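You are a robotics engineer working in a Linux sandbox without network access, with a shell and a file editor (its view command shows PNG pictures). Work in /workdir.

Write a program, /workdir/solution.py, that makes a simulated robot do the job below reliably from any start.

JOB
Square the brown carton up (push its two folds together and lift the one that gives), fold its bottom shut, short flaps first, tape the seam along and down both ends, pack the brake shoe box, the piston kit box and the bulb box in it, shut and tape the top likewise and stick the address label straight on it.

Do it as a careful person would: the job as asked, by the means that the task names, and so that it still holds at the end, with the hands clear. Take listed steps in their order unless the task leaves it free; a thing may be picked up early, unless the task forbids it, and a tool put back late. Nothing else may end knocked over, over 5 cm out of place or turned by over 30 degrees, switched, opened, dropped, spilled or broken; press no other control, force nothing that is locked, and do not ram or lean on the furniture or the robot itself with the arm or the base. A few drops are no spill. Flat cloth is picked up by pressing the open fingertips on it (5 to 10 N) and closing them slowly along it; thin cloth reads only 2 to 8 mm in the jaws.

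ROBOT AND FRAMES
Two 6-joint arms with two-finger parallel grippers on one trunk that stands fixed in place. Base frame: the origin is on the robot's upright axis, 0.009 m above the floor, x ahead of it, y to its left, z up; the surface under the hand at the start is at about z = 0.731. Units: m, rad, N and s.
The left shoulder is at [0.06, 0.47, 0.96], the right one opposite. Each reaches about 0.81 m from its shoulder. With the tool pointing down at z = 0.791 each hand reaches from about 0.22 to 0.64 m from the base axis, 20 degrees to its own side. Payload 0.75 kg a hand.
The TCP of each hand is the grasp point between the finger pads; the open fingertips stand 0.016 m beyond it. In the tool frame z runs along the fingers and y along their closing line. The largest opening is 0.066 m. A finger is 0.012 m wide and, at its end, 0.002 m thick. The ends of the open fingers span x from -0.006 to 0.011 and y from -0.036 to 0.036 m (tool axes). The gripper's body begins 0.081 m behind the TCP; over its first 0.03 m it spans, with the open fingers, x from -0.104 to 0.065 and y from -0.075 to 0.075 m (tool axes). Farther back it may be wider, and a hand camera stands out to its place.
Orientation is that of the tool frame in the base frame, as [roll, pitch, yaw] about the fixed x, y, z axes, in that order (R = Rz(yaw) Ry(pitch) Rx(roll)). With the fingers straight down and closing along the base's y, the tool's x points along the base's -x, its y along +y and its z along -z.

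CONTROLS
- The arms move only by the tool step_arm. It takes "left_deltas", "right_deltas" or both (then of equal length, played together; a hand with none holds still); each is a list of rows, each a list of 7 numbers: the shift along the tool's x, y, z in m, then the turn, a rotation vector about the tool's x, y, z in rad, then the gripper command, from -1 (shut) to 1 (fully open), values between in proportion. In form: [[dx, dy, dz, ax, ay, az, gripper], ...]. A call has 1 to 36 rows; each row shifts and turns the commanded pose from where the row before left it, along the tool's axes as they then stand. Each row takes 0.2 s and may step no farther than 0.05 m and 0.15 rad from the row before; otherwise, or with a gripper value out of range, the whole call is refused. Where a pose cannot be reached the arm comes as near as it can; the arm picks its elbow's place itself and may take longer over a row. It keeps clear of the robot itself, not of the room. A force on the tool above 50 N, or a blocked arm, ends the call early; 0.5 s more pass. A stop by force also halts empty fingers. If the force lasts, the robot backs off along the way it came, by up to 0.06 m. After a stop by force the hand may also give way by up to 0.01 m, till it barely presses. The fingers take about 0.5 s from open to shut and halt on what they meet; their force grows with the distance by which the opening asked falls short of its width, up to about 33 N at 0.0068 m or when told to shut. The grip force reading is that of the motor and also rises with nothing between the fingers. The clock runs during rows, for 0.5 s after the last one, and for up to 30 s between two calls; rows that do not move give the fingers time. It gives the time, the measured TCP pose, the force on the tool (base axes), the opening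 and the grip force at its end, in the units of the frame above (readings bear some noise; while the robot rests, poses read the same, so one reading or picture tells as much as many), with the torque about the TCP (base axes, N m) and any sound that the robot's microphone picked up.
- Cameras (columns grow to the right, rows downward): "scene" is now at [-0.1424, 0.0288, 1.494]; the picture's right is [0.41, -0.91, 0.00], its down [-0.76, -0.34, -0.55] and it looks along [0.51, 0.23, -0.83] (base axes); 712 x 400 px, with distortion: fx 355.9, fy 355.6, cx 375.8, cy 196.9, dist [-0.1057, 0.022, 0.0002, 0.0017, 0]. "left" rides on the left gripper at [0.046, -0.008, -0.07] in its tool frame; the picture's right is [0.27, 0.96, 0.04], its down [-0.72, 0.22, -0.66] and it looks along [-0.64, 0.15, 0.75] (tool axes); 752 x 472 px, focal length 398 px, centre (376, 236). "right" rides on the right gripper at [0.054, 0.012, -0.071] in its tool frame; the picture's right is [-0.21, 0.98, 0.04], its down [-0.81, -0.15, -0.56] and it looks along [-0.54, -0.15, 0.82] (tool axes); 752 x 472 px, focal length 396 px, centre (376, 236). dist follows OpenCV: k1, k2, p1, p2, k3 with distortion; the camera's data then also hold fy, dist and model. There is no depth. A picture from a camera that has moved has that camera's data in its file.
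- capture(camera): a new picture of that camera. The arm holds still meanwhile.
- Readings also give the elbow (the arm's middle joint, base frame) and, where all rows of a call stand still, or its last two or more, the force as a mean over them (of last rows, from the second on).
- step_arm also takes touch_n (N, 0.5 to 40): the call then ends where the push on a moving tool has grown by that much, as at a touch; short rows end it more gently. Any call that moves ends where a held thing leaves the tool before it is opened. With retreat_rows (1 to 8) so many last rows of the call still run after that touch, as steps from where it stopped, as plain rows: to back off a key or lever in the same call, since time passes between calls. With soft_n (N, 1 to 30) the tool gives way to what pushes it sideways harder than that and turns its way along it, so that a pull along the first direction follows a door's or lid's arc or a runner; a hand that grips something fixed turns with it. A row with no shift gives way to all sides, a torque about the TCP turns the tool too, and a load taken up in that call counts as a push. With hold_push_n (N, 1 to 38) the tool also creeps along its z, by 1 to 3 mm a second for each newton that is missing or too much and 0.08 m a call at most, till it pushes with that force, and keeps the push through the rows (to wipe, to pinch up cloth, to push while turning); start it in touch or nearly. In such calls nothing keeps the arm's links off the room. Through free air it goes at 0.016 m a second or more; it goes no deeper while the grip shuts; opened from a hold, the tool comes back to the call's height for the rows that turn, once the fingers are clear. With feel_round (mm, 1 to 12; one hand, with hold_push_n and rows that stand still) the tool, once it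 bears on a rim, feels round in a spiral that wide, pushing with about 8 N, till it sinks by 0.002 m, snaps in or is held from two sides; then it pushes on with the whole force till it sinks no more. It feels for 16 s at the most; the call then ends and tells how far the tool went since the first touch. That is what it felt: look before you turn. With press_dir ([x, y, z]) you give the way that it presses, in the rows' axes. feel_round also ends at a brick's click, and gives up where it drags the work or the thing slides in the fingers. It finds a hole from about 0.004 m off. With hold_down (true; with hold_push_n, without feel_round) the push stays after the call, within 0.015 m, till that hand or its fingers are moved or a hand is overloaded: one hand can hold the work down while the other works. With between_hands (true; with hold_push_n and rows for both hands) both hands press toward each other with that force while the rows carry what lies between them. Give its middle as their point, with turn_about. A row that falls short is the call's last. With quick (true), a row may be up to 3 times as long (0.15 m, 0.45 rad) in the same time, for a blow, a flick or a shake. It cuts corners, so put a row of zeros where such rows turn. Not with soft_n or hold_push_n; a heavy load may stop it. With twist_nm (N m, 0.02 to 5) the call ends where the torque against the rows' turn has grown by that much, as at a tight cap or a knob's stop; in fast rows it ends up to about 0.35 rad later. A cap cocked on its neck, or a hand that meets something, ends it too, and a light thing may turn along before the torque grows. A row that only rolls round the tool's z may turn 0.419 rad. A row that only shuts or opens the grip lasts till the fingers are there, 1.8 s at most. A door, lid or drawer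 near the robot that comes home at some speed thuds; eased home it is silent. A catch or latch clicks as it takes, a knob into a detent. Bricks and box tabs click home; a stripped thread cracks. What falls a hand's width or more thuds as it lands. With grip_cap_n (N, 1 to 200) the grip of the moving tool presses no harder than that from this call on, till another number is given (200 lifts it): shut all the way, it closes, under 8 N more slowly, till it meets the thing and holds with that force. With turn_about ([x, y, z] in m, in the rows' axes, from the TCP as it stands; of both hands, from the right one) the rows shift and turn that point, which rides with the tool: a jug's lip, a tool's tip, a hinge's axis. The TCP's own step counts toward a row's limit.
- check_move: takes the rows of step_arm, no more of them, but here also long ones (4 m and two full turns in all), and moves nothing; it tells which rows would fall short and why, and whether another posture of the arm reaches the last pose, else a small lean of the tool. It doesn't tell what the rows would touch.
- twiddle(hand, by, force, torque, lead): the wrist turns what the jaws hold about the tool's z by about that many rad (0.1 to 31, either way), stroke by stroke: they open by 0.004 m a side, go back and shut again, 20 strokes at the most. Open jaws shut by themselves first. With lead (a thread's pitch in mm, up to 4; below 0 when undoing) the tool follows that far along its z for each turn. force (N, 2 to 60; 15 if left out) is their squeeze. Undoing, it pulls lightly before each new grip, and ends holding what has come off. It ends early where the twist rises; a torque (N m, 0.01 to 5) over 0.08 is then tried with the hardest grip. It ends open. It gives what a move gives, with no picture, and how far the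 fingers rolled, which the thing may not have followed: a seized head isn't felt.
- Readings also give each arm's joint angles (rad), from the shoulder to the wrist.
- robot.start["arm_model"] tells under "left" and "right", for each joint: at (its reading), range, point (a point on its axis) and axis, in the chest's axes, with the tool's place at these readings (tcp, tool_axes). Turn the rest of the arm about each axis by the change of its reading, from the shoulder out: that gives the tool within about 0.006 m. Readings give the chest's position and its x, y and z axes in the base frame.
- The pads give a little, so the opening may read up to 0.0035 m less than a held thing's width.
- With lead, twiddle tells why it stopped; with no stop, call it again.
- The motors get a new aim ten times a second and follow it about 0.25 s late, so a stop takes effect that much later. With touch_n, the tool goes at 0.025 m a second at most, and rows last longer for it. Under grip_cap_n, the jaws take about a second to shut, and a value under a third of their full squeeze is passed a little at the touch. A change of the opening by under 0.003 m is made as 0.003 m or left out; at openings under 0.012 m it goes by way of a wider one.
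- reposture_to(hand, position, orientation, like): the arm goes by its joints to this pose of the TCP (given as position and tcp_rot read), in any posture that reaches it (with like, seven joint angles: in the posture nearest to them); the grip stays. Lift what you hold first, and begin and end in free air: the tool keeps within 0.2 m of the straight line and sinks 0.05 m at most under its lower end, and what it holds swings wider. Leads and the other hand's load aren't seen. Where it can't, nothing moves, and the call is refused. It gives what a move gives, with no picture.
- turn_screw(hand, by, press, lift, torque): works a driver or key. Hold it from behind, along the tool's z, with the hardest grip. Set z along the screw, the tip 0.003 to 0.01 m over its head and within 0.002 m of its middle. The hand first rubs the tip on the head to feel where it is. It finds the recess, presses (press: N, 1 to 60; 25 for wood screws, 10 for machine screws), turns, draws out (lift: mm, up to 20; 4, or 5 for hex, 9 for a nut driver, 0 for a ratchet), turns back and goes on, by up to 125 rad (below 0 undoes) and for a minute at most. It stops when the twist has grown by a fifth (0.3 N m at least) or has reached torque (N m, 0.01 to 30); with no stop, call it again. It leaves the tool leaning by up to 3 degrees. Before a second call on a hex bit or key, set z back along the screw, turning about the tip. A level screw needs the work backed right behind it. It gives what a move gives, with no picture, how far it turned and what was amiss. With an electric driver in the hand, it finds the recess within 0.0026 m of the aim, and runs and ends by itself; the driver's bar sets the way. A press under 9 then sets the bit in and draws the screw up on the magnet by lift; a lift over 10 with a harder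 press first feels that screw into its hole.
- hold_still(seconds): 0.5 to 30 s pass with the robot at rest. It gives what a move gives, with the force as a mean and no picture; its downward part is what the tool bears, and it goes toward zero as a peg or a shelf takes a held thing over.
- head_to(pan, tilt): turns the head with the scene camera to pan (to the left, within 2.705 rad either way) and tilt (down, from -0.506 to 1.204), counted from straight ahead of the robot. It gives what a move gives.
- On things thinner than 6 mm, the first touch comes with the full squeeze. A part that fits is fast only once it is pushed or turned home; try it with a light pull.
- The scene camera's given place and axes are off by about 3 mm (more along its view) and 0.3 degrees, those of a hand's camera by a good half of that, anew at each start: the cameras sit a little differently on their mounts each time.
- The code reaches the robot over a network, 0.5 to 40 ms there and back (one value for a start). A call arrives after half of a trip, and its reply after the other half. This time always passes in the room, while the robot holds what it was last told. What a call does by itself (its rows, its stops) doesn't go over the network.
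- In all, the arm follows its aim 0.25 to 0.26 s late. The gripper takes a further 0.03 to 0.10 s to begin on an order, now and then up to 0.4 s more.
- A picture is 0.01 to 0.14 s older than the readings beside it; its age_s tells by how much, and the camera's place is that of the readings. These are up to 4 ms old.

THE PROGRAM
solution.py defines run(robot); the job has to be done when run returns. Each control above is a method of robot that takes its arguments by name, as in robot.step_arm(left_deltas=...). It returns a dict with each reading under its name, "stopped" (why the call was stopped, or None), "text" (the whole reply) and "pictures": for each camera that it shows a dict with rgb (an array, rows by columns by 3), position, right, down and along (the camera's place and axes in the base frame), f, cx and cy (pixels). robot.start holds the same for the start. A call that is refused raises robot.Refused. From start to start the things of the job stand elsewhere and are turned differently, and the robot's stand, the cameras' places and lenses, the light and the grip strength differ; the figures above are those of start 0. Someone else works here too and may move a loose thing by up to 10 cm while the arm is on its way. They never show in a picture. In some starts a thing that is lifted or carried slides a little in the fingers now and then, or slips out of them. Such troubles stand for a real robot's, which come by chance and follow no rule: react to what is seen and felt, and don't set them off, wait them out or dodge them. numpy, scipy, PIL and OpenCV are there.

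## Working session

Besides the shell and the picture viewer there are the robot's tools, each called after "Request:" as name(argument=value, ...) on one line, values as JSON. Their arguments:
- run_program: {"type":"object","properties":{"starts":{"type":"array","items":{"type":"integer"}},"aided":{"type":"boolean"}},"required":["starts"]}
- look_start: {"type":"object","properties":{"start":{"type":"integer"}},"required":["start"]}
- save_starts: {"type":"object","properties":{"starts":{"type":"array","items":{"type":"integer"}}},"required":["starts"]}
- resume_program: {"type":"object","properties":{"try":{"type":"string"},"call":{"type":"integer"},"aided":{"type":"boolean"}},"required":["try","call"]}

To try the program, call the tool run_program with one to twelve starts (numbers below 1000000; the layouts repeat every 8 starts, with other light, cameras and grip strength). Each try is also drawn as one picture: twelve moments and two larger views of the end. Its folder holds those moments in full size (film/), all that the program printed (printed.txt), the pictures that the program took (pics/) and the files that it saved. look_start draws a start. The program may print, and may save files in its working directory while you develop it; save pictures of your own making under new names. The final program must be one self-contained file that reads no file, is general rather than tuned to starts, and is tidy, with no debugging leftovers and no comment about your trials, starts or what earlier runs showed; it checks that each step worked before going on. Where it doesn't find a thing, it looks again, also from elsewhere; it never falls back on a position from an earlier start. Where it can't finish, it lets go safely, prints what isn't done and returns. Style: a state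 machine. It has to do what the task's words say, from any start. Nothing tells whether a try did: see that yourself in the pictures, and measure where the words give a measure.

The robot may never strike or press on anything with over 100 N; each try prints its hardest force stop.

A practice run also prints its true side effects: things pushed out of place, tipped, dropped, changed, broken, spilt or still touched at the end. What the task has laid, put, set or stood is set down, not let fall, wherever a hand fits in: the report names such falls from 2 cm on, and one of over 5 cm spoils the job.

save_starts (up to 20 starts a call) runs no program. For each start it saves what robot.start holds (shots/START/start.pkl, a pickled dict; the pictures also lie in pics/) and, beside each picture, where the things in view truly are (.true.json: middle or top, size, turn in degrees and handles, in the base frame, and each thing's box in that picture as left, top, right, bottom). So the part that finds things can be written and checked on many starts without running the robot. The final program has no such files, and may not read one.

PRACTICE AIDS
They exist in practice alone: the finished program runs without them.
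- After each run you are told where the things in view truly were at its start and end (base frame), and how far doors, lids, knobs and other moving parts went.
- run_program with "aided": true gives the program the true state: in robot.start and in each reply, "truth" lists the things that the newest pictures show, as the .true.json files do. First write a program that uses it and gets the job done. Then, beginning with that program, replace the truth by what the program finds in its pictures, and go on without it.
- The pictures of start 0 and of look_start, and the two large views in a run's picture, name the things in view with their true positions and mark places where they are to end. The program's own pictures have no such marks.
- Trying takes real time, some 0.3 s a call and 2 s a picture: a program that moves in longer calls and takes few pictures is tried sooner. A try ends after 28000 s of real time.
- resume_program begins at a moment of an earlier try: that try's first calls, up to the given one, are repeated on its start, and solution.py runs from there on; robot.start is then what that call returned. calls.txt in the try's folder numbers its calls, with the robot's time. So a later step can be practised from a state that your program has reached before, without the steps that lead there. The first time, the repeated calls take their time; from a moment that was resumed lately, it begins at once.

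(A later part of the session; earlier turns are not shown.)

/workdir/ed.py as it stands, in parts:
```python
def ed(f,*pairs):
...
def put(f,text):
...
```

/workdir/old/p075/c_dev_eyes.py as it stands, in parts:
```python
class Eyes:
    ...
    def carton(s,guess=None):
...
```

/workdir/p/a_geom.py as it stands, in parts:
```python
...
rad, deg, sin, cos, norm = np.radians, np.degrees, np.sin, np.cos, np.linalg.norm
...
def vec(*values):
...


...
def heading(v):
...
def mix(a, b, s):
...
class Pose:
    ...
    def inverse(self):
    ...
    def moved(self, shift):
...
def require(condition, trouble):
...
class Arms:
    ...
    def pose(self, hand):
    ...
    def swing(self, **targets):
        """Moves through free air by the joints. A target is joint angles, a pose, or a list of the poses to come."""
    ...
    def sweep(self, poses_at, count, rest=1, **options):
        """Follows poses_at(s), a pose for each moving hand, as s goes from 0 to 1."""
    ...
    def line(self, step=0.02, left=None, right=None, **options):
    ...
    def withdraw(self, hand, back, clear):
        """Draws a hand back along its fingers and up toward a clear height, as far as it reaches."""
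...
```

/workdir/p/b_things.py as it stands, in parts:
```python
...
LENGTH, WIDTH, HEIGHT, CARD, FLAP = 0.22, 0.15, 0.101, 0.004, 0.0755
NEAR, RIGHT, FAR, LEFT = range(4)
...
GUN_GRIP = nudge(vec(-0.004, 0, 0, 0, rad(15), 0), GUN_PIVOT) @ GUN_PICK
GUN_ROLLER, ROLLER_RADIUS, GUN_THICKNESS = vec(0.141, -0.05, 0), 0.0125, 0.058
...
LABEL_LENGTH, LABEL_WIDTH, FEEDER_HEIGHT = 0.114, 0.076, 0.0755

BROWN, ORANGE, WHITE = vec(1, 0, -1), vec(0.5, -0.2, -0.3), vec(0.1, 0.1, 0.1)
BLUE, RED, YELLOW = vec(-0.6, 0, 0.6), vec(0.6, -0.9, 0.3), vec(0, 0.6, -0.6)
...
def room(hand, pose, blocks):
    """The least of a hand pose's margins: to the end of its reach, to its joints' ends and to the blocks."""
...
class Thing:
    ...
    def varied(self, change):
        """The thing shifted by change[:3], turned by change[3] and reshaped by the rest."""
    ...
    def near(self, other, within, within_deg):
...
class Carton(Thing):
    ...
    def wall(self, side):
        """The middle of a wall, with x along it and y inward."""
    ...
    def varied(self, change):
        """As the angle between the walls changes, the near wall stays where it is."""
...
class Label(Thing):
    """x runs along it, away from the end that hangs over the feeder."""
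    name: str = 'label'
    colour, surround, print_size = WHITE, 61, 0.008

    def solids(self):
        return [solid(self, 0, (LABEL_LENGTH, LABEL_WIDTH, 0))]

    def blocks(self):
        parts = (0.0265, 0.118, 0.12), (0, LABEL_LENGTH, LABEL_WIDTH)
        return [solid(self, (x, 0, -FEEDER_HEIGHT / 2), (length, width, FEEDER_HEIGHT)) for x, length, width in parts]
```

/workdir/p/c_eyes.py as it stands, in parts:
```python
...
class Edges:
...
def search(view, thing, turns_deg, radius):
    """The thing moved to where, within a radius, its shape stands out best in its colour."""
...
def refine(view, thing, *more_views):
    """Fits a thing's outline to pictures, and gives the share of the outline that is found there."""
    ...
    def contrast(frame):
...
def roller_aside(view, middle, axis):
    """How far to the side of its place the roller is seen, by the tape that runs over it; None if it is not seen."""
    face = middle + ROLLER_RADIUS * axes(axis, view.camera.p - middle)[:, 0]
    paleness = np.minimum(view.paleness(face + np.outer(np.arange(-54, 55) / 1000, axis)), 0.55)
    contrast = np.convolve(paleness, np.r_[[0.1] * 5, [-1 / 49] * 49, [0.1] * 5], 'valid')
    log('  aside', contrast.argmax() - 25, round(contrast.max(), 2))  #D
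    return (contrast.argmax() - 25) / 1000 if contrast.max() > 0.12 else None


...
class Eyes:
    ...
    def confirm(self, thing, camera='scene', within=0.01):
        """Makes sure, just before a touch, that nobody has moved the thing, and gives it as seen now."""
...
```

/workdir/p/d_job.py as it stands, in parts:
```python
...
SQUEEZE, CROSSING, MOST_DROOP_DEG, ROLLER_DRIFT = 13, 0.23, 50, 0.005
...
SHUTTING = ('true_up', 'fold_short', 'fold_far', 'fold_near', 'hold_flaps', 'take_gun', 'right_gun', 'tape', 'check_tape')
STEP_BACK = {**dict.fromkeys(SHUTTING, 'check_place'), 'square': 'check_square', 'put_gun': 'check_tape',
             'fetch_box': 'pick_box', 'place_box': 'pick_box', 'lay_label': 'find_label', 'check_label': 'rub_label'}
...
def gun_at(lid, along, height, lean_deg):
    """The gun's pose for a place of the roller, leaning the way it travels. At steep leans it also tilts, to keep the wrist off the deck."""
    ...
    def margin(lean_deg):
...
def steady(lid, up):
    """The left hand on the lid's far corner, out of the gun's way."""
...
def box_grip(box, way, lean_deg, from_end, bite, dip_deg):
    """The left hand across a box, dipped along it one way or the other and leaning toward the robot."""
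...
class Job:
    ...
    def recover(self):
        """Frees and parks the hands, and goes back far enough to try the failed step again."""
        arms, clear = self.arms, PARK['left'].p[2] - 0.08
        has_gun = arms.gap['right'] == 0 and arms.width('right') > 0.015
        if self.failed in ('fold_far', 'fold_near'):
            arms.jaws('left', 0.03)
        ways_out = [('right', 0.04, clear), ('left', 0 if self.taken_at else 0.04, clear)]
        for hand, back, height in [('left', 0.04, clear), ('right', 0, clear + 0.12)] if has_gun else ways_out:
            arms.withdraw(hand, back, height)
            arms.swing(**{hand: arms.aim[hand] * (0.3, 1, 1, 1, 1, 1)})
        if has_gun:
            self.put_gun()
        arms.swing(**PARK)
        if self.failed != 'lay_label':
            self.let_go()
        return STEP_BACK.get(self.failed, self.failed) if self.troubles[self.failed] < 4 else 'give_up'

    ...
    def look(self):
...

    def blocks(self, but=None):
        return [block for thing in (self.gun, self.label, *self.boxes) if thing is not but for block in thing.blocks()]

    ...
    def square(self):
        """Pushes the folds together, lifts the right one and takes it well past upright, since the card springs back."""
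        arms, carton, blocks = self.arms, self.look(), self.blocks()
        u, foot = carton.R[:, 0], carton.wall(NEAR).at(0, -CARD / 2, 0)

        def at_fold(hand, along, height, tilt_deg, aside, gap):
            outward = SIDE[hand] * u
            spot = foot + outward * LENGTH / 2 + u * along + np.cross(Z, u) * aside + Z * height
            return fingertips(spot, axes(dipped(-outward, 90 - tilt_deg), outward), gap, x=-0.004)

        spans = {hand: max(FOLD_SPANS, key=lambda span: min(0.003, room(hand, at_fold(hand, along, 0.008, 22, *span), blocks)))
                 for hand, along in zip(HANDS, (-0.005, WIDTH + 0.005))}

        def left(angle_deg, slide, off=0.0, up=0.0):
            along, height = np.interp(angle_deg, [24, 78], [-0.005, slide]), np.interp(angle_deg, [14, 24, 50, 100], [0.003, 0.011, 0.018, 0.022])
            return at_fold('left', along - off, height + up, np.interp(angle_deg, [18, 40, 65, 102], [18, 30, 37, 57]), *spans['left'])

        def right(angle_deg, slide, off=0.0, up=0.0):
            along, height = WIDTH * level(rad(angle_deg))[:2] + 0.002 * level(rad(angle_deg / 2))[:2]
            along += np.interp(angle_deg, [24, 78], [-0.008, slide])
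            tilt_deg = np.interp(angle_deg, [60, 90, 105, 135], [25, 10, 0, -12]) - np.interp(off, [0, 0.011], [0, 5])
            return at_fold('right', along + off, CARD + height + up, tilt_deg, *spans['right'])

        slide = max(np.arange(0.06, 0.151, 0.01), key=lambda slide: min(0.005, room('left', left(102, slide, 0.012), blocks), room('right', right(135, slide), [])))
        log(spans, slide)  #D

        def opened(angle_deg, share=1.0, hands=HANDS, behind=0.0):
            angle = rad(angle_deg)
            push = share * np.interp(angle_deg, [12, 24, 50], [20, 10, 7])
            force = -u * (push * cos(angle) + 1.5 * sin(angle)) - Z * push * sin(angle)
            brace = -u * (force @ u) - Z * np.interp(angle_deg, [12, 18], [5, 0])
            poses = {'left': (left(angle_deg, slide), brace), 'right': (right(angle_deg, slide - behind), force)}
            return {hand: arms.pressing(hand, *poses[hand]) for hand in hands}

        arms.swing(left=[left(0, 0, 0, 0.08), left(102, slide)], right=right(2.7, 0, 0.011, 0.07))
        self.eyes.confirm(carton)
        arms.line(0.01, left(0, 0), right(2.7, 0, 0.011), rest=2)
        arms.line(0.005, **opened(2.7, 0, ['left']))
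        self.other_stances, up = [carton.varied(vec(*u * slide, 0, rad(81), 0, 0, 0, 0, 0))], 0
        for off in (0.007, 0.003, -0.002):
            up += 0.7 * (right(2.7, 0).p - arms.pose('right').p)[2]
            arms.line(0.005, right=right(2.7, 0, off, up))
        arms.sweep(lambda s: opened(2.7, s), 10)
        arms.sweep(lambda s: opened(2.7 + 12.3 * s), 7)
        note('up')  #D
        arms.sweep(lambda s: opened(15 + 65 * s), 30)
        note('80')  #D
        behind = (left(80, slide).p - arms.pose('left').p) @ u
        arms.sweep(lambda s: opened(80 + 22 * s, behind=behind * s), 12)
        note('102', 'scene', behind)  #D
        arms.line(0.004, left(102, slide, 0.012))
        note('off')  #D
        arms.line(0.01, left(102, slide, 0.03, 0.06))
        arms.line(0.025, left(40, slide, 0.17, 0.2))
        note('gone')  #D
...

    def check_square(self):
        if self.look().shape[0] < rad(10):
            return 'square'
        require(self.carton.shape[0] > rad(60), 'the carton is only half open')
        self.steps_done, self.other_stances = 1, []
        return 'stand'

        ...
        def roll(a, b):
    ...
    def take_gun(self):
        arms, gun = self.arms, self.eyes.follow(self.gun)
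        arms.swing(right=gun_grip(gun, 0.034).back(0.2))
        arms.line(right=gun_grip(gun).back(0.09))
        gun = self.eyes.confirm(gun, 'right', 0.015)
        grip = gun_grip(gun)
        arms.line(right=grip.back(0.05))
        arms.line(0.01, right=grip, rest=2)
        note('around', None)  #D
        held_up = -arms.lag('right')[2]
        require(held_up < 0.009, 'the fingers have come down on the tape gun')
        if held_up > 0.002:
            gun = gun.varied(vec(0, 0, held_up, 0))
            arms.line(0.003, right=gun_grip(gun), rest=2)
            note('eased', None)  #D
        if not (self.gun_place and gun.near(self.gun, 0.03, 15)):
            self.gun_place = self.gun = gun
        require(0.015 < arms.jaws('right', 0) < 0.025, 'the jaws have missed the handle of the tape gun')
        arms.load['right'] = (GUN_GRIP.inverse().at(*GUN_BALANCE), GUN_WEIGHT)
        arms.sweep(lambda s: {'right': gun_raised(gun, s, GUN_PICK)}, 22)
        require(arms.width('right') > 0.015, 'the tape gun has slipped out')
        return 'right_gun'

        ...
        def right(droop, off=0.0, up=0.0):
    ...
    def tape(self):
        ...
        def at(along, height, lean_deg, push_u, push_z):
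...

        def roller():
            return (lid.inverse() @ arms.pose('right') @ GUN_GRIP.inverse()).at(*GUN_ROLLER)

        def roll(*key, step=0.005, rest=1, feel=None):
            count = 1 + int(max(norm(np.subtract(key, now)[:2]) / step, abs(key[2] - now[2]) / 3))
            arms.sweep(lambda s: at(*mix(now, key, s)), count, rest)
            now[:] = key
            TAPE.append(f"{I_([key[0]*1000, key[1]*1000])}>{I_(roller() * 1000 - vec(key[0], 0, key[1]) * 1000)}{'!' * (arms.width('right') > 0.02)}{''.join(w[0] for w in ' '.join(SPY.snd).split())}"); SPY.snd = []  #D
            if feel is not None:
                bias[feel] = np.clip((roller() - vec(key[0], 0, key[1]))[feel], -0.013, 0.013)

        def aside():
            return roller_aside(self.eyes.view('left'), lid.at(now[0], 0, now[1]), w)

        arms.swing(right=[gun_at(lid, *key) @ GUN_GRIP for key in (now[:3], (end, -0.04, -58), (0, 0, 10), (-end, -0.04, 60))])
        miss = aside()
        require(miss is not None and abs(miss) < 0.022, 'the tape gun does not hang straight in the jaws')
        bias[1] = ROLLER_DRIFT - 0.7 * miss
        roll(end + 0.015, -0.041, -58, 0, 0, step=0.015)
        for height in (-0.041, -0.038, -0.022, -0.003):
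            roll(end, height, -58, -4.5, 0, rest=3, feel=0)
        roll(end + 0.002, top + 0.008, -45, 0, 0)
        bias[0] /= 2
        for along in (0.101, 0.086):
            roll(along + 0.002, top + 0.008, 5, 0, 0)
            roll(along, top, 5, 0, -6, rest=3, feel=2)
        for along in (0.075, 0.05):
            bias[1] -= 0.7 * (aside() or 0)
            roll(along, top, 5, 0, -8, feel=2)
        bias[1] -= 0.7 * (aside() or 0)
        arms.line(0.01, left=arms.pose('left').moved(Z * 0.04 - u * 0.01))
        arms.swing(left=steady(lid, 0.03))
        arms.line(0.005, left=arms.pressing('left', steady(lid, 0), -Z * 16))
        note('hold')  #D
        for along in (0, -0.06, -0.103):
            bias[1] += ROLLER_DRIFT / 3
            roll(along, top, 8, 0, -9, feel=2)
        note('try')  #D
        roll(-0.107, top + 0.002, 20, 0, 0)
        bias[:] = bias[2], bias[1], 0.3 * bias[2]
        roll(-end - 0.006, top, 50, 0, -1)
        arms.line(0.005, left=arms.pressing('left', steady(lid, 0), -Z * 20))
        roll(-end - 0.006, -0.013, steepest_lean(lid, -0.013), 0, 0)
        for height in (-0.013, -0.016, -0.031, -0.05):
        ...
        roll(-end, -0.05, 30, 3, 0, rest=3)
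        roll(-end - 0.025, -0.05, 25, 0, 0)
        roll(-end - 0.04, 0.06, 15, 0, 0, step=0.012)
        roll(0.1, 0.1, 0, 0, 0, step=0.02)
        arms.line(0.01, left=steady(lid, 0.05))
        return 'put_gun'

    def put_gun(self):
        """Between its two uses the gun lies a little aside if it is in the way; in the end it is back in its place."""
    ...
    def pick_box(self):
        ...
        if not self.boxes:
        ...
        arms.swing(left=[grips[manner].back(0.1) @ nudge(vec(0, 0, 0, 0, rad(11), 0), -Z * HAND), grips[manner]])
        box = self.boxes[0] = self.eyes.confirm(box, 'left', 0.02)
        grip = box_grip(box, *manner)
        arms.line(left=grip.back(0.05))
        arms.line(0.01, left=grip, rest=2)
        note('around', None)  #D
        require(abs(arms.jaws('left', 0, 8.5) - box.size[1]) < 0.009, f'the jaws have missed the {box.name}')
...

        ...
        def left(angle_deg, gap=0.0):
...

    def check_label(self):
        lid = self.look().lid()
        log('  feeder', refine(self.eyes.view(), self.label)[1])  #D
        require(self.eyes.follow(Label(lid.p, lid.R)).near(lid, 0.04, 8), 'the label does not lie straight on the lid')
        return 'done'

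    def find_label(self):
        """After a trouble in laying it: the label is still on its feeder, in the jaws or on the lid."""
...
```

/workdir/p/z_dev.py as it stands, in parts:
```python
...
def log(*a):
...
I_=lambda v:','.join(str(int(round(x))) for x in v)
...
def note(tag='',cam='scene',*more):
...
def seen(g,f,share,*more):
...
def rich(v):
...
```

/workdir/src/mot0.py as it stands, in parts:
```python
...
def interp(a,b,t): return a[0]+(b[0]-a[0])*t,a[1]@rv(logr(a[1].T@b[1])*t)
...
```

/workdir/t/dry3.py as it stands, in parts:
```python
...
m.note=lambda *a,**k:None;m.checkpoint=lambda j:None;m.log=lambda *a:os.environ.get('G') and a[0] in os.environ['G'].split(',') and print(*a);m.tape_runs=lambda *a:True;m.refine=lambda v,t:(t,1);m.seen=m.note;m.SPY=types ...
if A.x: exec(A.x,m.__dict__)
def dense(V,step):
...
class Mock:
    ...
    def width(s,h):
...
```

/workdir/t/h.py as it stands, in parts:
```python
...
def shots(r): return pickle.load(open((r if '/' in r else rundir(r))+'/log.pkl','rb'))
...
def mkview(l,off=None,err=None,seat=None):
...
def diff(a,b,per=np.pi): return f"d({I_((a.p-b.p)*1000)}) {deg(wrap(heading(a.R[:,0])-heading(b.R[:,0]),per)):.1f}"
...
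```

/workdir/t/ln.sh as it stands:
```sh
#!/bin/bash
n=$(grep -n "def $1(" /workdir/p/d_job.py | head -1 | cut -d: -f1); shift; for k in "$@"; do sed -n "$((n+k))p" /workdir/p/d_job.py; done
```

```bash
cd /workdir && ./LS 113 | cut -c1-330; cat LS; cat LG
```

```text
113_start30: == 21 recover call 257 t=509
13:  [23] TROUBLE the left hand cannot reach that far |
30:  [29] TROUBLE the carton is not to be seen as it should stand |
38:  [33] TROUBLE the carton is not to be seen as it should stand |
104:  [56] TROUBLE the tape gun does not hang straight in the jaws r(561,-344,1114) lag(-1,1,2) F(1,0,0) w19 |
113_start31: == 45 recover call 636 t=1245
133:  [74] TROUBLE the jaws have missed the piston kit box |
226:  [115] TROUBLE the label is not to be seen as it should stand |
236:  [121] TROUBLE the label is not to be seen as it should stand |
246:  [127] TROUBLE the label is not to be seen as it should stand |
113_start32: == 20 recover call 278 t=559
68:  [41] TROUBLE the tape gun does not hang straight in the jaws r(561,-345,1112) lag(2,0,1) F(2,0,0) w19 |
95:  STOP 263 stopped in row 7 (right hand): the arm was blocked; the commanded pose is now the measured one
96:  [52] TROUBLE stopped in row 7 (right hand): the arm was blocked; the commanded pose is now the measured one r(280,179,940) lag(0,0,0) F(0,5,-5) w20 |
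99:  STOP 270 stopped in row 6 (right hand): the arm was blocked; the commanded pose is now the measured one
100:  [52] TROUBLE stopped in row 6 (right hand): the arm was blocked; the commanded pose is now the measured one |
102:  STOP 277 stopped in row 6 (right hand): the arm was blocked; the commanded pose is now the measured one
103:  [52] TROUBLE stopped in row 6 (right hand): the arm was blocked; the commanded pose is now the measured one |
113_start34: == 41 done call 559 t=1148
118:  [69] TROUBLE the jaws have missed the piston kit box |
113_start35: == 49 recover call 626 t=1318
83:  note 240 ["left hand out of reach, approached as far as the arm can: row 5 (row 5: the arm would meet the robot's body; short by 0.013 m and 0.0 rad)"]
84:  note 243 ["left hand out of reach, approached as far as the arm can: row 4 (row 4: the arm would meet the robot's body; short by 0.004 m and 0.0 rad)"]
85:  note 246 ["left hand out of reach, approached as far as the arm can: row 9 (row 9: the arm would meet the robot's body; short by 0.003 m and 0.0 rad)"]
189:  [97] TROUBLE the tape gun does not hang straight in the jaws r(528,-387,1038) lag(0,0,3) F(2,0,2) w18 |
210:  [105] TROUBLE the tape gun does not hang straight in the jaws r(525,-382,1039) lag(1,-1,2) F(2,1,2) w18 |
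231:  [113] TROUBLE the tape gun does not hang straight in the jaws r(522,-379,1040) lag(0,0,1) F(1,0,1) w18 |
252:  [121] TROUBLE the tape gun does not hang straight in the jaws r(520,-375,1040) lag(-1,0,1) F(1,0,3) w18 |
113_start36: == 21 recover call 318 t=651
71:  STOP 196 stopped in row 13 (right hand): the arm was blocked; the commanded pose is now the measured one
72:  [44] TROUBLE stopped in row 13 (right hand): the arm was blocked; the commanded pose is now the measured one r(416,-69,1122) lag(0,0,0) F(2,2,-3) w25 |
106:  STOP 296 stopped in row 8 (right hand): the arm was blocked; the commanded pose is now the measured one
107:  note 296 ['the left forearm leant on something, up to 34 N', 'hardest press of base, trunk or arm so far: 33 N']
108:  note 297 ['the left forearm leant on something, up to 7 N', 'hardest press of base, trunk or arm so far: 33 N']
109:  [58] TROUBLE stopped in row 8 (right hand): the arm was blocked; the commanded pose is now the measured one | snap
112:  note 298 ['the left forearm leant on something, up to 4 N', 'hardest press of base, trunk or arm so far: 33 N']
113:  note 299 ['hardest press of base, trunk or arm so far: 33 N']
114:  note 300 ['hardest press of base, trunk or arm so far: 33 N']
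115:  note 301 ['hardest press of base, trunk or arm so far: 33 N']
116:  note 302 ['hardest press of base, trunk or arm so far: 33 N']
117:  note 303 ['hardest press of base, trunk or arm so far: 33 N']
118:  note 304 ['hardest press of base, trunk or arm so far: 33 N']
119:  note 305 ['hardest press of base, trunk or arm so far: 33 N']
120:  STOP 306 stopped in row 4 (right hand): the force on the tool passed its limit at 50 N (the readings are from after the stop); the commanded pose is now the measured one
121:  note 306 ['hardest press of base, trunk or arm so far: 33 N']
122:  note 307 ['hardest press of base, trunk or arm so far: 33 N']
123:  [58] TROUBLE stopped in row 4 (right hand): the force on the tool passed its limit at 50 N (the readings are from after the stop); the commanded pose is now the measured one |
125:  note 308 ['hardest press of base, trunk or arm so far: 33 N']
126:  note 309 ['hardest press of base, trunk or arm so far: 33 N']
127:  note 310 ['hardest press of base, trunk or arm so far: 33 N']
128:  note 311 ['hardest press of base, trunk or arm so far: 33 N']
129:  note 312 ['hardest press of base, trunk or arm so far: 33 N']
130:  note 313 ['hardest press of base, trunk or arm so far: 33 N']
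131:  note 314 ['hardest press of base, trunk or arm so far: 33 N']
132:  note 315 ['hardest press of base, trunk or arm so far: 33 N']
133:  note 316 ['hardest press of base, trunk or arm so far: 33 N']
134:  STOP 317 stopped in row 5 (right hand): the force on the tool passed its limit at 50 N (the readings are from after the stop); the commanded pose is now the measured one
135:  note 317 ['hardest press of base, trunk or arm so far: 33 N']
136:  note 318 ['hardest press of base, trunk or arm so far: 33 N']
137:  [58] TROUBLE stopped in row 5 (right hand): the force on the tool passed its limit at 50 N (the readings are from after the stop); the commanded pose is now the measured one |
#!/bin/bash
# one-line summaries: troubles and last state
for d in runs/$1*; do echo "$(basename $d): $(grep '^==' $d/log.txt | tail -1)"; grep -n 'TROUBLE\|STOP\|  note \|Error\|crack\|thud' $d/log.txt | sed 's/ l(.*|/ |/' | cut -c1-200; done
#!/bin/bash
# LG run from_idx to_idx [width]: log between save indices
awk -v a=$2 -v b=$3 '/^== /{i=$2} i>=a&&i<=b' runs/$1/log.txt | sed -E 's/ F\([^)]*\)//g; s/ ?add\([^)]*\)[^ ]*//; s/ [lr]\(3(2[89]|3[012]),-?3(4[89]|5[012]),11[12].\) lag\([^)]*\) w[0-9]+//g; s/ call [0-9]+ t=[0-9]+//' | cut -c1-${4:-220}
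```

```bash
cd /workdir && grep -h -A0 "roll \|aside" runs/113_*/log.txt | cut -c1-420 | head -70
```

```text
  aside 5 0.1
--
  aside 3 0.18
  aside 3 0.13
  aside 1 0.16
  aside 0 0.15
--
  roll 142,-41>1,4,-1 126,-41>-4,1,2r 126,-38>-5,2,0 126,-22>-6,1,-5 126,-3>-7,0,-7r 128,20>-6,2,1 103,20>-3,3,1 101,12>-1,3,-4r 88,20>-3,3,-2 86,12>1,4,-5r 75,12>3,2,-5 50,12>1,1,-5r 0,12>1,4,-5r -60,12>2,6,-5rr -103,12>3,9,-6rr -107,14>-5,7,-8 -132,12>-8,6,-7 -132,-13>-8,8,-6 -126,-13>3,10,-16 -126,-16>5,5,-28r -126,-31>6,4,-17 -126,-50>5,4,-5 -126,-50>1,7,0s -152,-50>4,7,-5 -166,60>5,6,2 100,100>6,4,-3
--
  aside 1 0.22
  aside 0 0.18
  aside 3 0.19
  aside 1 0.19
--
  roll 142,-41>1,4,-2 126,-41>-3,1,0 126,-38>-5,3,-1r 126,-22>-6,3,-2 126,-3>-7,2,-3r 128,20>-6,3,-2 103,20>-4,5,1 101,12>0,2,-5r 88,20>-3,4,-3 86,12>-2,2,-5r 75,12>2,6,-6 50,12>3,3,-5r 0,12>2,5,-7rr -60,12>4,6,-6rr -103,12>4,9,-7rr -107,14>-4,8,-9 -132,12>-7,4,-8 -132,-13>-7,8,-5 -126,-13>5,10,-15 -126,-16>8,3,-31r -126,-31>9,5,-16sr -126,-50>9,3,-9srsr -126,-50>5,6,-2rs -152,-50>12,8,-3 -166,60>10,8,1 100,100>10,6,
--
  aside 23 0.24
--
  aside 6 0.23
  aside 6 0.23
  aside 3 0.23
  aside 0 0.23
--
  roll 142,-41>0,0,-4 126,-41>-1,1,-1r 126,-38>-1,1,-2 126,-22>-3,-1,-3r 126,-3>-4,1,-3r 128,20>-3,1,1 103,20>-1,0,-1 101,12>2,1,3r 88,20>0,0,4 86,12>2,1,2r 75,12>3,-3,2r 50,12>3,-5,2r 0,12>3,-3,2r -60,12>4,-3,1rr -103,12>4,-1,0 -107,14>-1,-3,0 -132,12>0,-2,-5 -132,-13>1,1,-2 -126,-13>6,1,-10 -126,-16>8,-1,-20 -126,-31>11,0,-4s -126,-50>11,-1,1
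--
  aside 3 0.17
  aside -2 0.15
  aside 1 0.16
  aside -1 0.15
--
  roll 142,-41>1,2,-3 126,-41>2,3,2r 126,-38>2,1,-2r 126,-22>2,0,-4r 126,-3>2,-1,-6r 128,20>3,4,0 103,20>1,4,3 101,12>4,3,2r 88,20>1,3,3 86,12>2,2,1r 75,12>6,5,2 50,12>7,3,1r 0,12>6,7,2r -60,12>7,9,3rr -103,12>5,11,3rr -107,14>2,9,2 -132,12>1,8,-4 -132,-13>2,11,-2 -126,-13>5,12,-12r -126,-16>6,12,-14r -126,-31>6,10,-2 -126,-50>6,7,0 -126,-50>5,10,5s -152,-50>6,10,-1 -166,60>8,11,2 100,100>7,10,3
--
  aside 2 0.22
  aside 3 0.12
  aside 6 0.12
  aside 3 0.12
--
  roll 142,-41>1,3,-2 126,-41>-4,2,1 126,-38>-5,1,-1r 126,-22>-6,2,-4 126,-3>-6,1,-4r 128,20>-6,3,0 103,20>-4,3,0 101,12>-2,2,-4r 88,20>-3,3,-4 86,12>-1,2,-5r 75,12>3,2,-5 50,12>2,-1,-5r 0,12>4,-1,-5r -60,12>4,3,-5rr -103,12>4,3,-4rr -107,14>-3,3,-5 -132,12>-4,1,-8 -132,-13>-4,7,-1 -126,-13>7,7,-10 -126,-16>13,2,-25r -126,-31>14,0,-14sr -126,-50>14,-1,-10r -126,-50>11,4,1s -152,-50>14,3,-3 -166,60>15,4,0 100,100>12,3
--
  aside 17 0.27
  aside -9 0.14
  aside -8 0.16
  aside -4 0.19
--
  roll 142,-41>0,-7,-1 126,-41>0,-8,-1r 126,-38>-2,-8,-2 126,-22>-4,-8,-5r 126,-3>-4,-8,-5 128,20>-5,-7,1r 103,20>-3,-7,1 101,12>-1,-8,-2r 88,20>-2,-6,0 86,12>1,-7,-2r 75,12>2,0,-3 50,12>2,6,-3r 0,12>3,11,-3r -60,12>3,12,-2rr -103,12>3,13,-2r -107,14>-4,14,-3 -132,12>-4,11,-6 -132,-13>-2,14,-3 -126,-13>9,18,-11 -126,-16>14,15,-25r -126,-31>19,12,-17 -126,-50>19,13,-1 -126,-50>16,14,1s -152,-50>14,14,-1 -166,60>14,13,
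--
  aside 25 0.26
--
  aside 25 0.17
--
  aside 25 0.18
--
  aside 25 0.23
--
  aside 9 0.2
  aside 1 0.26
  aside -5 0.24
  aside -20 0.03
--
  roll 142,-41>1,0,-2 126,-41>8,0,-2r 126,-38>8,-4,-5 126,-22>8,-3,-6r 126,-3>8,-3,-6r 128,20>9,-1,1 103,20>7,1,2 101,12>21,-5,-12r 88,20>28,1,-8r 86,12>29,-4,-24 75,12>34,-4,-26 50,12>39,-1,-27! 0,12>45,1,-30!r
--
  aside 4 0.36
  aside 3 0.3
  aside 3 0.3
  aside 1 0.3
--
  roll 142,-41>1,1,-2 126,-41>-5,0,0 126,-38>-5,0,-2r 126,-22>-6,0,-2 126,-3>-6,1,-4r 128,20>-5,3,2 103,20>-5,1,1 101,12>-4,-1,-6r 88,20>-4,1,-4 86,12>-2,1,-6r 75,12>1,2,-6 50,12>3,0,-6r 0,12>2,0,-5rr -60,12>1,1,-6rr -103,12>0,4,-5r -107,14>-5,2,-6 -132,12>-8,1,-5
```

```bash
cd /workdir && ./LG 113_start30 1 9 200; cat t/ideal.py 2>/dev/null
```

```text
== 1 square
  [22] look carto(437,-177,740,-104) by(0,0,0) 2,2,1,0,1,1 1.00 | sq2
{'left': (0, 0.053), 'right': (-0.01, 0.036)} 0.11999999999999997
  [23] look carto(437,-177,740,-104) by(0,0,0) 2,2,1,0,2,2 1.00 l(486,15,829) lag(0,0,1) w53 r(375,-369,830) lag(3,1,-1) w36 | sq2 confirm
  [23] up l(486,13,753) lag(-33,-33,5) w53 r(379,-354,786) lag(2,15,6) w36 |
  [23] TROUBLE the left hand cannot reach that far |
== 2 recover
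== 3 check_square
  [24] look carto(408,-204,741,-105) by(-29,-27,-1) 3,2,1,1,2,2 1.00 | sq3
== 4 square
  [25] look carto(408,-204,741,-105) by(0,0,0) 3,2,2,1,2,2 1.00 | sq3
{'left': (0, 0.053), 'right': (0.018, 0.02)} 0.06
  [26] look carto(408,-204,742,-105) by(0,0,0) 3,3,2,1,2,3 1.00 l(460,-13,831) lag(0,1,0) w53 r(374,-401,829) lag(0,0,0) w20 | sq3 confirm
  [26] up l(460,-15,758) lag(-34,-29,0) w53 r(377,-387,787) lag(0,14,4) w20 |
  [26] 80 l(440,-71,762) lag(-1,-3,2) w53 r(388,-335,899) lag(1,2,-2) w20 |
  [26] 102 l(445,-65,756) lag(-1,-3,5) w53 r(405,-282,899) lag(0,2,-3) w20 | -0.002698701605011961
  [26] off l(447,-54,755) lag(0,-3,6) w53 |
  [26] gone l(498,137,961) lag(1,-1,0) w53 |
  [26] 136 r(427,-207,858) lag(1,1,-3) w20 |
  [27] look carto(435,-119,717,-104) by(27,85,1) -15,-4,2,-21,-14,2 0.53 | sq40 bro(444,-51,737)-104/0
  [28] look carto(434,-122,716,-103) by(26,82,1) -17,-5,13,-27,-13,2 0.52 | sq40 bro(444,-51,737)-104/0
  [29] look carto(432,-121,717,-103) by(24,83,2) -16,-3,2,-24,-14,2 0.51 | sq40 bro(444,-51,737)-104/0
  [29] TROUBLE the carton is not to be seen as it should stand |
== 5 recover
== 6 check_square
  [30] look carto(435,-119,717,-104) by(27,85,1) -16,-4,2,-20,-13,3 0.56 | sq40 bro(444,-51,737)-104/0
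== 7 square
  [31] look carto(434,-119,717,-104) by(-1,0,0) -16,-2,2,-23,-16,3 0.54 | sq40 bro(444,-51,737)-104/0
  [32] look carto(434,-120,713,-104) by(-1,-1,0) -19,-3,2,-25,-19,3 0.55 | sq40 bro(444,-51,737)-104/0
  [33] look carto(433,-119,714,-104) by(-2,0,0) -18,-3,2,-25,-19,3 0.54 | sq40 bro(444,-51,737)-104/0
  [33] TROUBLE the carton is not to be seen as it should stand |
== 8 recover
== 9 check_square
  [34] look carto(434,-119,717,-104) by(-1,0,0) -16,-3,8,-23,-16,3 0.54 l(327,351,1119) lag(3,-1,1) w66 | sq40 bro(444,-51,737)-104/0
  [35] look carto(434,-120,713,-104) by(-1,-1,0) -19,-3,2,-26,-19,3 0.55 | sq40 bro(444,-51,737)-104/0
```

```bash
cd /workdir && export OPENBLAS_NUM_THREADS=1 && cat > /tmp/e.py <<'E'
exec(open('/workdir/t/h.py').read())
ims=[]
for d in sorted(glob.glob('runs/107*')+glob.glob('runs/113*')):
    try: L=shots(d)
    except Exception as e: continue
    for i,l in enumerate(L):
        J=rich(l['job'])
        if l['cam']=='left' and J['state']=='pick_box':
            v=mkview(l);b=rich(l['found']) if 'found' in l else J['boxes'][0];f,s=refine(v,b);t=[t for t in l['truth'] if t['name']==b.name]
            print(d[-11:],i,l['tag'][:9],diff(f,b),round(s,2),'tcp-box',t and round(norm(vec(*t[0]['centre'])-l['r']['left_position'])*1000), I_(vec(*t[0]['centre'])*1000) if t else '')
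E
python3 /tmp/e.py; cat mk2 | head -40
```

```text
107_start25 91 look brak d(0,0,0) -0.0 0.89 tcp-box 126 297,317,769
107_start25 92 grip d(1,-3,0) -0.2 0.79 tcp-box 25 296,317,769
107_start25 93 lifted d(16,-20,0) 0.6 0.16 tcp-box 23 292,326,835
107_start25 103 look pist d(0,0,0) -0.0 0.95 tcp-box 128 380,297,770
107_start25 104 grip d(0,0,0) 0.2 0.92 tcp-box 21 380,297,770
107_start25 105 lifted d(-19,22,0) 0.6 0.27 tcp-box 21 376,312,835
107_start25 114 look bulb d(0,0,0) 0.0 0.99 tcp-box 141 448,305,767
107_start25 115 grip d(-1,-1,0) 0.1 0.99 tcp-box 31 447,305,767
107_start25 118 look bulb d(0,0,0) 0.0 0.97 tcp-box 127 416,306,767
107_start25 119 grip d(-1,0,0) 0.2 0.96 tcp-box 19 415,306,767
107_start25 120 lifted d(9,41,0) -5.3 0.48 tcp-box 19 415,319,833
107_start29 89 look pist d(0,0,0) 0.0 0.94 tcp-box 129 432,139,768
107_start29 90 grip d(2,-1,0) 0.4 0.92 tcp-box 20 433,139,768
107_start29 91 lifted d(25,17,0) 19.9 0.44 tcp-box 21 429,153,832
107_start29 101 look bulb d(0,0,0) 0.1 0.98 tcp-box 127 569,195,764
107_start29 102 grip d(0,-1,0) -0.6 0.97 tcp-box 18 569,195,764
107_start29 103 lifted d(11,36,0) -9.5 0.5 tcp-box 18 568,208,831
107_start29 112 look brak d(0,0,0) 0.0 0.92 tcp-box 152 664,99,766
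107_start29 113 grip d(1,-2,0) -0.3 0.91 tcp-box 42 665,98,766
107_start29 116 look brak d(0,0,0) -0.0 0.91 tcp-box 125 575,130,766
107_start29 117 grip d(1,-3,0) 0.6 0.78 tcp-box 26 575,130,766
107_start29 118 lifted d(-4,-37,0) -0.5 0.51 tcp-box 26 573,141,829
113_start31 59 look brak d(0,0,0) -0.0 0.88 tcp-box 124 383,111,753
113_start31 67 look bulb d(0,0,0) -0.0 0.89 tcp-box 126 459,134,751
113_start31 74 look pist d(0,0,0) -0.1 0.94 tcp-box 145 535,115,755
113_start31 77 look pist d(0,0,0) -0.0 0.85 tcp-box 129 547,201,755
113_start34 61 look brak d(0,0,0) 0.0 0.9 tcp-box 125 481,220,755
113_start34 69 look pist d(0,0,0) -0.0 0.96 tcp-box 130 571,183,756
113_start34 73 look pist d(0,0,0) -0.0 0.96 tcp-box 133 577,131,756
113_start34 80 look bulb d(0,0,0) -0.0 0.98 tcp-box 142 650,227,753
113_start34 83 look bulb d(0,0,0) -0.0 0.98 tcp-box 127 620,257,753
113_start35 63 look brak d(0,0,0) -0.0 0.87 tcp-box 125 302,265,755
113_start35 71 look pist d(0,0,0) -0.0 0.96 tcp-box 128 388,317,757
113_start35 78 look bulb d(0,0,0) 0.0 0.97 tcp-box 125 465,276,753
#!/usr/bin/env python3
# mk2 [-r RUN -i SAVE] [-state S] [-stop S] [-n count] [-w watch,..] [-q] [-final]
import argparse,glob,pickle,base64,re
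ap=argparse.ArgumentParser()
for o in('-r','-state','-stop'): ap.add_argument(o)
ap.add_argument('-i',type=int,default=-1);ap.add_argument('-n',type=int,default=999);ap.add_argument('-t',type=int,default=0);ap.add_argument('-w',default='brown carton');ap.add_argument('-q',action='store_true');ap.add_argument('-final',action='store_true')
a=ap.parse_args();F=sorted(glob.glob('/workdir/p/*.py'))
if a.final: s=''.join(l for f in F if 'dev' not in f for l in open(f) if not l.rstrip().endswith('#D')).rstrip()+'\n'
else:
    D=dict(troubles=a.t,call=0,saved=None,state=a.state,stop=a.stop,count=a.n,watch=a.w.split(','),pics=not a.q,reply=None)
    if a.r:
        run=sorted(glob.glob('/workdir/runs/'+a.r+'*'))[-1];st,n,blob,r=pickle.load(open(run+'/saves.pkl','rb'))[0][a.i]
        D.update(call=n,saved=base64.b64encode(blob).decode());pickle.dump(r,open('/tmp/reply.pkl','wb'));print('resume',run.split('/')[-1],'call',n,st)
    s=''.join(open(f).read() for f in F)+f'DEV={D!r}\n'
open('/workdir/solution.py','w').write(s);compile(s,'solution.py','exec')
```

```bash
cd /workdir && export OPENBLAS_NUM_THREADS=1 && cat ed.py && cat > /tmp/e.py <<'E'
from ed import *
ed('b_things.py',"""BROWN, ORANGE, WHITE = vec(1, 0, -1), vec(0.5, -0.2, -0.3), vec(0.1, 0.1, 0.1)""","""BROWN, ORANGE, BRIGHT, WHITE = vec(1, 0, -1), vec(0.5, -0.2, -0.3), vec(0.1, 0.1, 0.1), vec(-0.2, 0, 0.45)""",
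"colour, surround, print_size = WHITE, 61, 0.008","colour, surround, print_size = BRIGHT, 61, 0.008",
"""(length, width, FEEDER_HEIGHT)) for x, length, width in parts]

""","""(length, width, FEEDER_HEIGHT)) for x, length, width in parts]


class LaidLabel(Label):
    colour = WHITE

""")
ed('c_eyes.py',"np.arange(-54, 55)","np.arange(-64, 65)","log('  aside', contrast.argmax() - 25","log('  aside', contrast.argmax() - 35","(contrast.argmax() - 25) / 1000 if contrast.max() > 0.12","(contrast.argmax() - 35) / 1000 if contrast.max() > 0.06")
put('d_job.py','''    def check_label(self):
        lid, view = self.look().lid(), self.eyes.view()
        label, share = refine(view, search(view, LaidLabel(lid.p, lid.R), range(-9, 10, 3), 0.04))
        log('  laid', I_(1000 * (label.p - lid.p)), deg(heading(lid.R.T @ label.R[:, 0])), share)  #D
        require(share > label.likeness and label.near(lid, 0.04, 8), 'the label does not lie straight on the lid')
        return 'done'
''')
ed('d_job.py',"""        box = self.boxes[0] = self.eyes.confirm(box, 'left', 0.02)
        grip = box_grip(box, *manner)
        arms.line(left=grip.back(0.05))
""","""        box = self.boxes[0] = self.eyes.confirm(box, 'left', 0.02)
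        grip = box_grip(box, *manner)
        arms.line(0.012, left=grip.back(0.035), rest=3)
        self.eyes.confirm(box, 'left', 0.008)
""",
"""        arms.line(right=grip.back(0.05))
        arms.line(0.01, right=grip, rest=2)
""","""        arms.line(right=grip.back(0.06))
        seen(gun, *refine(self.eyes.view('right'), gun))  #D
        arms.line(0.01, right=grip, rest=2)
""",
# tape
"""        def roller():
            return (lid.inverse() @ arms.pose('right') @ GUN_GRIP.inverse()).at(*GUN_ROLLER)
""","""        def roller():
            return self.held_gun().at(*GUN_ROLLER)
""",
"""            if feel is not None:
                bias[feel]""","""            require(arms.width('right') < 0.024 and abs(roller()[0] - key[0] - bias[0]) < 0.02, 'the roller has caught on the carton')
            if feel is not None:
                bias[feel]""",
"""abs(miss) < 0.022, 'the tape gun does not hang straight in the jaws')
        bias[1] = ROLLER_DRIFT - 0.7 * miss
        roll(end + 0.015, -0.041, -58, 0, 0, step=0.015)
        for height in (-0.041, -0.038, -0.022, -0.003):
            roll(end, height, -58, -4.5, 0, rest=3, feel=0)
        roll(end + 0.002, top + 0.008, -45, 0, 0)
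        bias[0] /= 2
        for along in (0.101, 0.086):
            roll(along + 0.002, top + 0.008, 5, 0, 0)
""","""abs(miss) < 0.033, 'the tape gun does not hang straight in the jaws')
        askew = miss - np.clip(miss, -0.008, 0.008)
        bias[1] = ROLLER_DRIFT - 0.7 * miss - 0.3 * askew
        roll(end + 0.02, -0.041, -58, 0, 0, step=0.015)
        for height in (-0.041, -0.038, -0.022, -0.003):
            roll(end, height, -58, -4.5, 0, rest=3, feel=0)
            bias[1] += askew / 6
        roll(end + 0.004, top + 0.02, -45, 0, 0)
        bias[0] /= 2
        for along, over in ((0.101, 0.02), (0.086, 0.008)):
            roll(along + 0.002, top + over, 5, 0, 0)
            bias[1] -= 0.7 * (aside() or 0)
""",
"""        roll(-end - 0.006, top, 50, 0, -1)""","""        roll(-end - 0.011, top, 50, 0, -1)""",
"""        roll(-end - 0.006, -0.013,""","""        roll(-end - 0.011, -0.013,""",
"""        roll(-end - 0.025, -0.05, 25, 0, 0)
        roll(-end - 0.04, 0.06, 15, 0, 0, step=0.012)
        roll(0.1, 0.1, 0, 0, 0, step=0.02)
        arms.line(0.01, left=steady(lid, 0.05))
        return 'put_gun'
""","""        return 'lift_gun'

    def lift_gun(self):
        \"\"\"Takes the gun off the carton from wherever its roller is, and then the left hand.\"\"\"
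        arms, lid, gun = self.arms, self.carton.lid(), self.held_gun()
        along, _, height = gun.at(*GUN_ROLLER)
        keys = [(along, height, deg(np.arcsin(gun.R[0, 0]))), (1.22 * along, height + 0.004, -200 * along), (1.35 * along, 0.06, -120 * along), (0.1, 0.1, 0)]
        for a, b in zip(keys, keys[1:]):
            arms.sweep(lambda s: {'right': gun_at(lid, *mix(a, b, s)) @ GUN_GRIP}, 12)
        arms.line(0.01, left=arms.pose('left').moved(Z * 0.05))
        return 'put_gun'
""",
"""    def blocks(self, but=None):""","""    def held_gun(self):
        \"\"\"The gun in the right hand, in the frame of the carton's lid.\"\"\"
        return self.carton.lid().inverse() @ self.arms.pose('right') @ GUN_GRIP.inverse()

    def blocks(self, but=None):""",
"""        ways_out = [('right', 0.04, clear), ('left', 0 if self.taken_at else 0.04, clear)]
        for hand, back, height in [('left', 0.04, clear), ('right', 0, clear + 0.12)] if has_gun else ways_out:
            arms.withdraw(hand, back, height)
            arms.swing(**{hand: arms.aim[hand] * (0.3, 1, 1, 1, 1, 1)})
        if has_gun:
            self.put_gun()
""","""        if has_gun and self.failed in ('tape', 'lift_gun'):
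            self.lift_gun()
            self.failed = 'put_gun'
        for hand, laden in (('right', has_gun), ('left', self.taken_at)):
            arms.withdraw(hand, 0 if laden else 0.04, clear + 0.08 * bool(laden))
            if not laden:
                arms.swing(**{hand: arms.aim[hand] * (0.3, 1, 1, 1, 1, 1)})
        if has_gun:
            self.put_gun()
""",
# square
"""        u, foot = carton.R[:, 0], carton.wall(NEAR).at(0, -CARD / 2, 0)
""","""        u, foot = carton.R[:, 0], carton.wall(NEAR).at(0, -CARD / 2, 0)
        start = 2.7 if carton.shape[0] < rad(10) else deg(carton.shape[0])
        sliding = max(24, start), 78
""",
"np.interp(angle_deg, [24, 78], [-0.005, slide])","np.interp(angle_deg, sliding, [-0.005, slide])",
"np.interp(angle_deg, [24, 78], [-0.008, slide])","np.interp(angle_deg, sliding, [-0.008, slide])",
"""        slide = max(np.arange(0.06, 0.151, 0.01), key=lambda slide: min(0.005, room('left', left(102, slide, 0.012), blocks), room('right', right(135, slide), [])))
""","""        def margin(slide):
            return min(0.005, room('left', left(78, slide), []), room('left', left(102, slide, 0.012), blocks), room('right', right(135, slide), []))

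        slide = max([*np.arange(0.06, 0.151, 0.01), 0.04, 0.02, 0], key=margin)
""",
"""        arms.swing(left=[left(0, 0, 0, 0.08), left(102, slide)], right=right(2.7, 0, 0.011, 0.07))
        self.eyes.confirm(carton)
        arms.line(0.01, left(0, 0), right(2.7, 0, 0.011), rest=2)
        arms.line(0.005, **opened(2.7, 0, ['left']))
        self.other_stances, up = [carton.varied(vec(*u * slide, 0, rad(81), 0, 0, 0, 0, 0))], 0
        for off in (0.007, 0.003, -0.002):
            up += 0.7 * (right(2.7, 0).p - arms.pose('right').p)[2]
            arms.line(0.005, right=right(2.7, 0, off, up))
        arms.sweep(lambda s: opened(2.7, s), 10)
        arms.sweep(lambda s: opened(2.7 + 12.3 * s), 7)
        note('up')  #D
        arms.sweep(lambda s: opened(15 + 65 * s), 30)
""","""        arms.swing(left=[left(start, 0, 0, 0.08), left(102, slide)], right=right(start, 0, 0.011, 0.07))
        self.eyes.confirm(carton)
        arms.line(0.01, left(start, 0), right(start, 0, 0.011), rest=2)
        arms.line(0.005, **opened(start, 0, ['left']))
        self.other_stances = [carton.varied(vec(*u * slide, 0, angle - carton.shape[0], 0, 0, 0, 0, 0)) for angle in rad([25, 50, 83])]
        up = 0
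        for off in (0.007, 0.003, -0.002):
            up += 0.7 * (right(start, 0).p - arms.pose('right').p)[2]
            arms.line(0.005, right=right(start, 0, off, up))
        arms.sweep(lambda s: opened(start, s), 10)
        arms.sweep(lambda s: opened(start + 12.3 * s), 7)
        note('up')  #D
        arms.sweep(lambda s: opened(np.interp(s, [0, 1], [start + 12.3, 80])), 30)
""")
put('d_job.py','''    def check_square(self):
        if self.look().shape[0] < rad(60):
            return 'square'
        self.steps_done, self.other_stances = 1, []
        return 'stand'
''')
E
python3 - < /tmp/e.py; sed -i 's/^if A.x: exec/m.roller_aside=lambda *a:0.0;m.label_hangs=lambda *a:True;m.search=lambda v,t,*a:t\nif A.x: exec/; s/'"'"'tape'"'"','"'"'put_gun'"'"'/'"'"'tape'"'"','"'"'lift_gun'"'"','"'"'put_gun'"'"'/g' t/dry3.py; grep -n "def recover" -A22 p/d_job.py
```

```text
def ed(f,*pairs):
    f='/workdir/p/'+f;s=open(f).read()
    for a,b in zip(pairs[::2],pairs[1::2]):
        assert s.count(a)==1,(s.count(a),a);s=s.replace(a,b)
    open(f,'w').write(s)
def put(f,text):
    "replace the def (or class) that text begins with, up to the next one at the same level"
    import re
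    f='/workdir/p/'+f;s=open(f).read();text=text.strip('\n');head=re.match(r' *(def|class) \w+[(:]',text).group(0);ind=len(head)-len(head.lstrip())
    assert s.count('\n'+head)==1,head
    i=s.index('\n'+head)+1;m=re.search(r'\n+(?=\n {0,%d}\S)'%ind,s[i:]);j=i+m.start() if m else len(s.rstrip('\n'))
    open(f,'w').write(s[:i]+text+s[j:])
142:    def recover(self):
143-        """Frees and parks the hands, and goes back far enough to try the failed step again."""
144-        arms, clear = self.arms, PARK['left'].p[2] - 0.08
145-        has_gun = arms.gap['right'] == 0 and arms.width('right') > 0.015
146-        if self.failed in ('fold_far', 'fold_near'):
147-            arms.jaws('left', 0.03)
148-        if has_gun and self.failed in ('tape', 'lift_gun'):
149-            self.lift_gun()
150-            self.failed = 'put_gun'
151-        for hand, laden in (('right', has_gun), ('left', self.taken_at)):
152-            arms.withdraw(hand, 0 if laden else 0.04, clear + 0.08 * bool(laden))
153-            if not laden:
154-                arms.swing(**{hand: arms.aim[hand] * (0.3, 1, 1, 1, 1, 1)})
155-        if has_gun:
156-            self.put_gun()
157-        arms.swing(**PARK)
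158-        if self.failed != 'lay_label':
159-            self.let_go()
160-        return STEP_BACK.get(self.failed, self.failed) if self.troubles[self.failed] < 4 else 'give_up'
161-
162-    def let_go(self):
163-        """Puts what the left hand holds back where it was taken, and opens the hand."""
164-        arms, grip, self.taken_at = self.arms, self.taken_at, None
```

```bash
cd /workdir && export OPENBLAS_NUM_THREADS=1 && cat > /tmp/e.py <<'E'
from ed import *
ed('d_job.py',"""        if has_gun and self.failed in ('tape', 'lift_gun'):
            self.lift_gun()
            self.failed = 'put_gun'
""","""        if has_gun and self.failed in ('tape', 'lift_gun') and self.held_gun().R[1, 2] < -0.95:
            self.lift_gun()
""","self.troubles[self.failed] < 4","self.troubles[self.failed] < 5","'square': 'check_square', 'put_gun': 'check_tape',","'square': 'check_square', 'lift_gun': 'check_tape', 'put_gun': 'check_tape',")
E
python3 - < /tmp/e.py; time python3 t/dry3.py -t 4 2>&1 | cut -c1-260
```

```text
L0 t=971 views 18 (410,-115,-62) (380,-53,-86) (300,-60,-80) (430,-125,-59)
  square: r.f-gun 2@47, l.q2 4@54
  take_gun: r.f-table -1@8
  right_gun: r.q5 3@14
  tape: r.GUN-l.rail 1@61, r.GUN-l.cam 2@57
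  put_gun: r.f-table -2@6
  tip_over: r.q5 -1@20, l.wrist-deck 4@23
  place_box^: l.cam-flap 0@24, l.motor-flap -0@19, l.rail-flap 3@19, l.cam-wall 2@19
  pick_box^: l.f-feeder 2@19
  take_gun^: r.f-table -1@8
  tape^: r.GUN-leaf 0@31, r.GUN-l.rail 1@61, r.GUN-l.cam 2@57
  put_gun^: r.f-table -2@6
  rub_label^: l.reach 1@7
L1 t=295 views 20 (420,-105,-56)
  square: l.q6 -2@56, l.jump -12@59, r.reach 4@61
  fold_near: r.f-flap 3@10
  take_gun: r.f-table -1@8
  right_gun: the right hand cannot reach that far 0 [9, 2]
L2 t=993 views 18 (410,-115,-62) (397,-80,-86) (367,-20,-90) (430,-125,-59)
  take_gun: r.f-table -1@8
  right_gun: r.q5 3@14
  tape: r.GUN-l.rail 1@61, r.GUN-l.cam 2@57
  put_gun: r.f-table -2@6
  tip_over: r.q5 -1@20
  place_box^: l.cam-flap 0@19, l.motor-flap 0@19, l.rail-flap 3@19, l.cam-wall 3@19
  pick_box^: l.f-feeder 1@19
  take_gun^: r.f-table -1@8
  tape^: r.GUN-l.rail 1@61, r.GUN-l.cam 2@57
  put_gun^: r.f-table -2@6
  rub_label^: l.reach 1@7
L3 t=979 views 20 (410,-115,-62) (397,-80,-86) (350,-40,-100) (430,-105,-56)
  square: r.reach 4@61
  take_gun: r.f-table -1@8
  right_gun: r.q5 3@14
  tape: r.GUN-l.rail 1@61, r.GUN-l.cam 2@57
  put_gun: r.f-table -2@6
  tip_over: r.q5 -1@20
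  place_box^: l.cam-flap 0@24, l.motor-flap 2@19, l.rail-flap 3@19
  pick_box^: l.f-feeder 3@19
  shift^: r.q5 -7@34, r.cam-gun 3@33
  take_gun^: r.f-table -1@8
  tape^: r.GUN-l.rail 1@61, r.GUN-l.cam -1@59
  put_gun^: r.f-table -2@6
L4 t=289 views 16 (420,-105,-59)
  square: r.f-gun -3@41, l.cam-bra 3@58
  take_gun: r.f-table -1@8
  right_gun: the right hand cannot reach that far 0 [9, 2]
L5 t=291 views 18 (420,-105,-59)
  take_gun: r.f-table -1@8
  right_gun: the right hand cannot reach that far 0 [9, 2]
L6 t=996 views 16 (410,-115,-62) (380,-107,-86) (317,-40,-80) (420,-125,-59)
  square: l.reach 2@39, l.q2 -0@54, l.cam-bul 1@58, l.cam-bra 2@58
  take_gun: r.f-table -1@8
  right_gun: r.q5 3@14
  tape: r.GUN-l.rail 1@61, r.GUN-l.cam 2@57
  put_gun: r.f-table -2@6
  tip_over: r.q5 -2@20
  place_box^: l.cam-flap 0@24, l.rail-flap 3@24, l.motor-flap 2@19
  pick_box^: l.reach 0@19, l.q2 3@19
  take_gun^: r.f-table -1@8
  tape^: r.GUN-leaf 4@31, r.GUN-l.rail 1@61, r.GUN-l.cam -1@59
  put_gun^: r.f-table -2@6
L7 t=984 views 16 (410,-115,-62) (380,-80,-86) (300,-80,-90) (430,-125,-59)
  square: l.q2 1@54, l.cam-pis 1@58
  take_gun: r.f-table -1@8
  right_gun: r.q5 3@14
  tape: r.GUN-l.rail 1@61, r.GUN-l.cam 2@57
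  put_gun: r.f-table -2@6
  tip_over: r.q5 -1@20
  place_box^: l.cam-flap 0@17, l.motor-flap -0@19, l.rail-flap 3@17, l.cam-wall 2@19
  pick_box^: l.f-feeder 3@19
  shift^: r.q6 -1@23
  take_gun^: r.f-table -1@8
  tape^: r.GUN-leaf -2@31, r.GUN-l.rail 1@61, r.GUN-l.cam 2@57
  put_gun^: r.f-table -2@6
  rub_label^: l.reach 1@7
real	1m6.601s
user	2m9.714s
sys	0m0.653s
```

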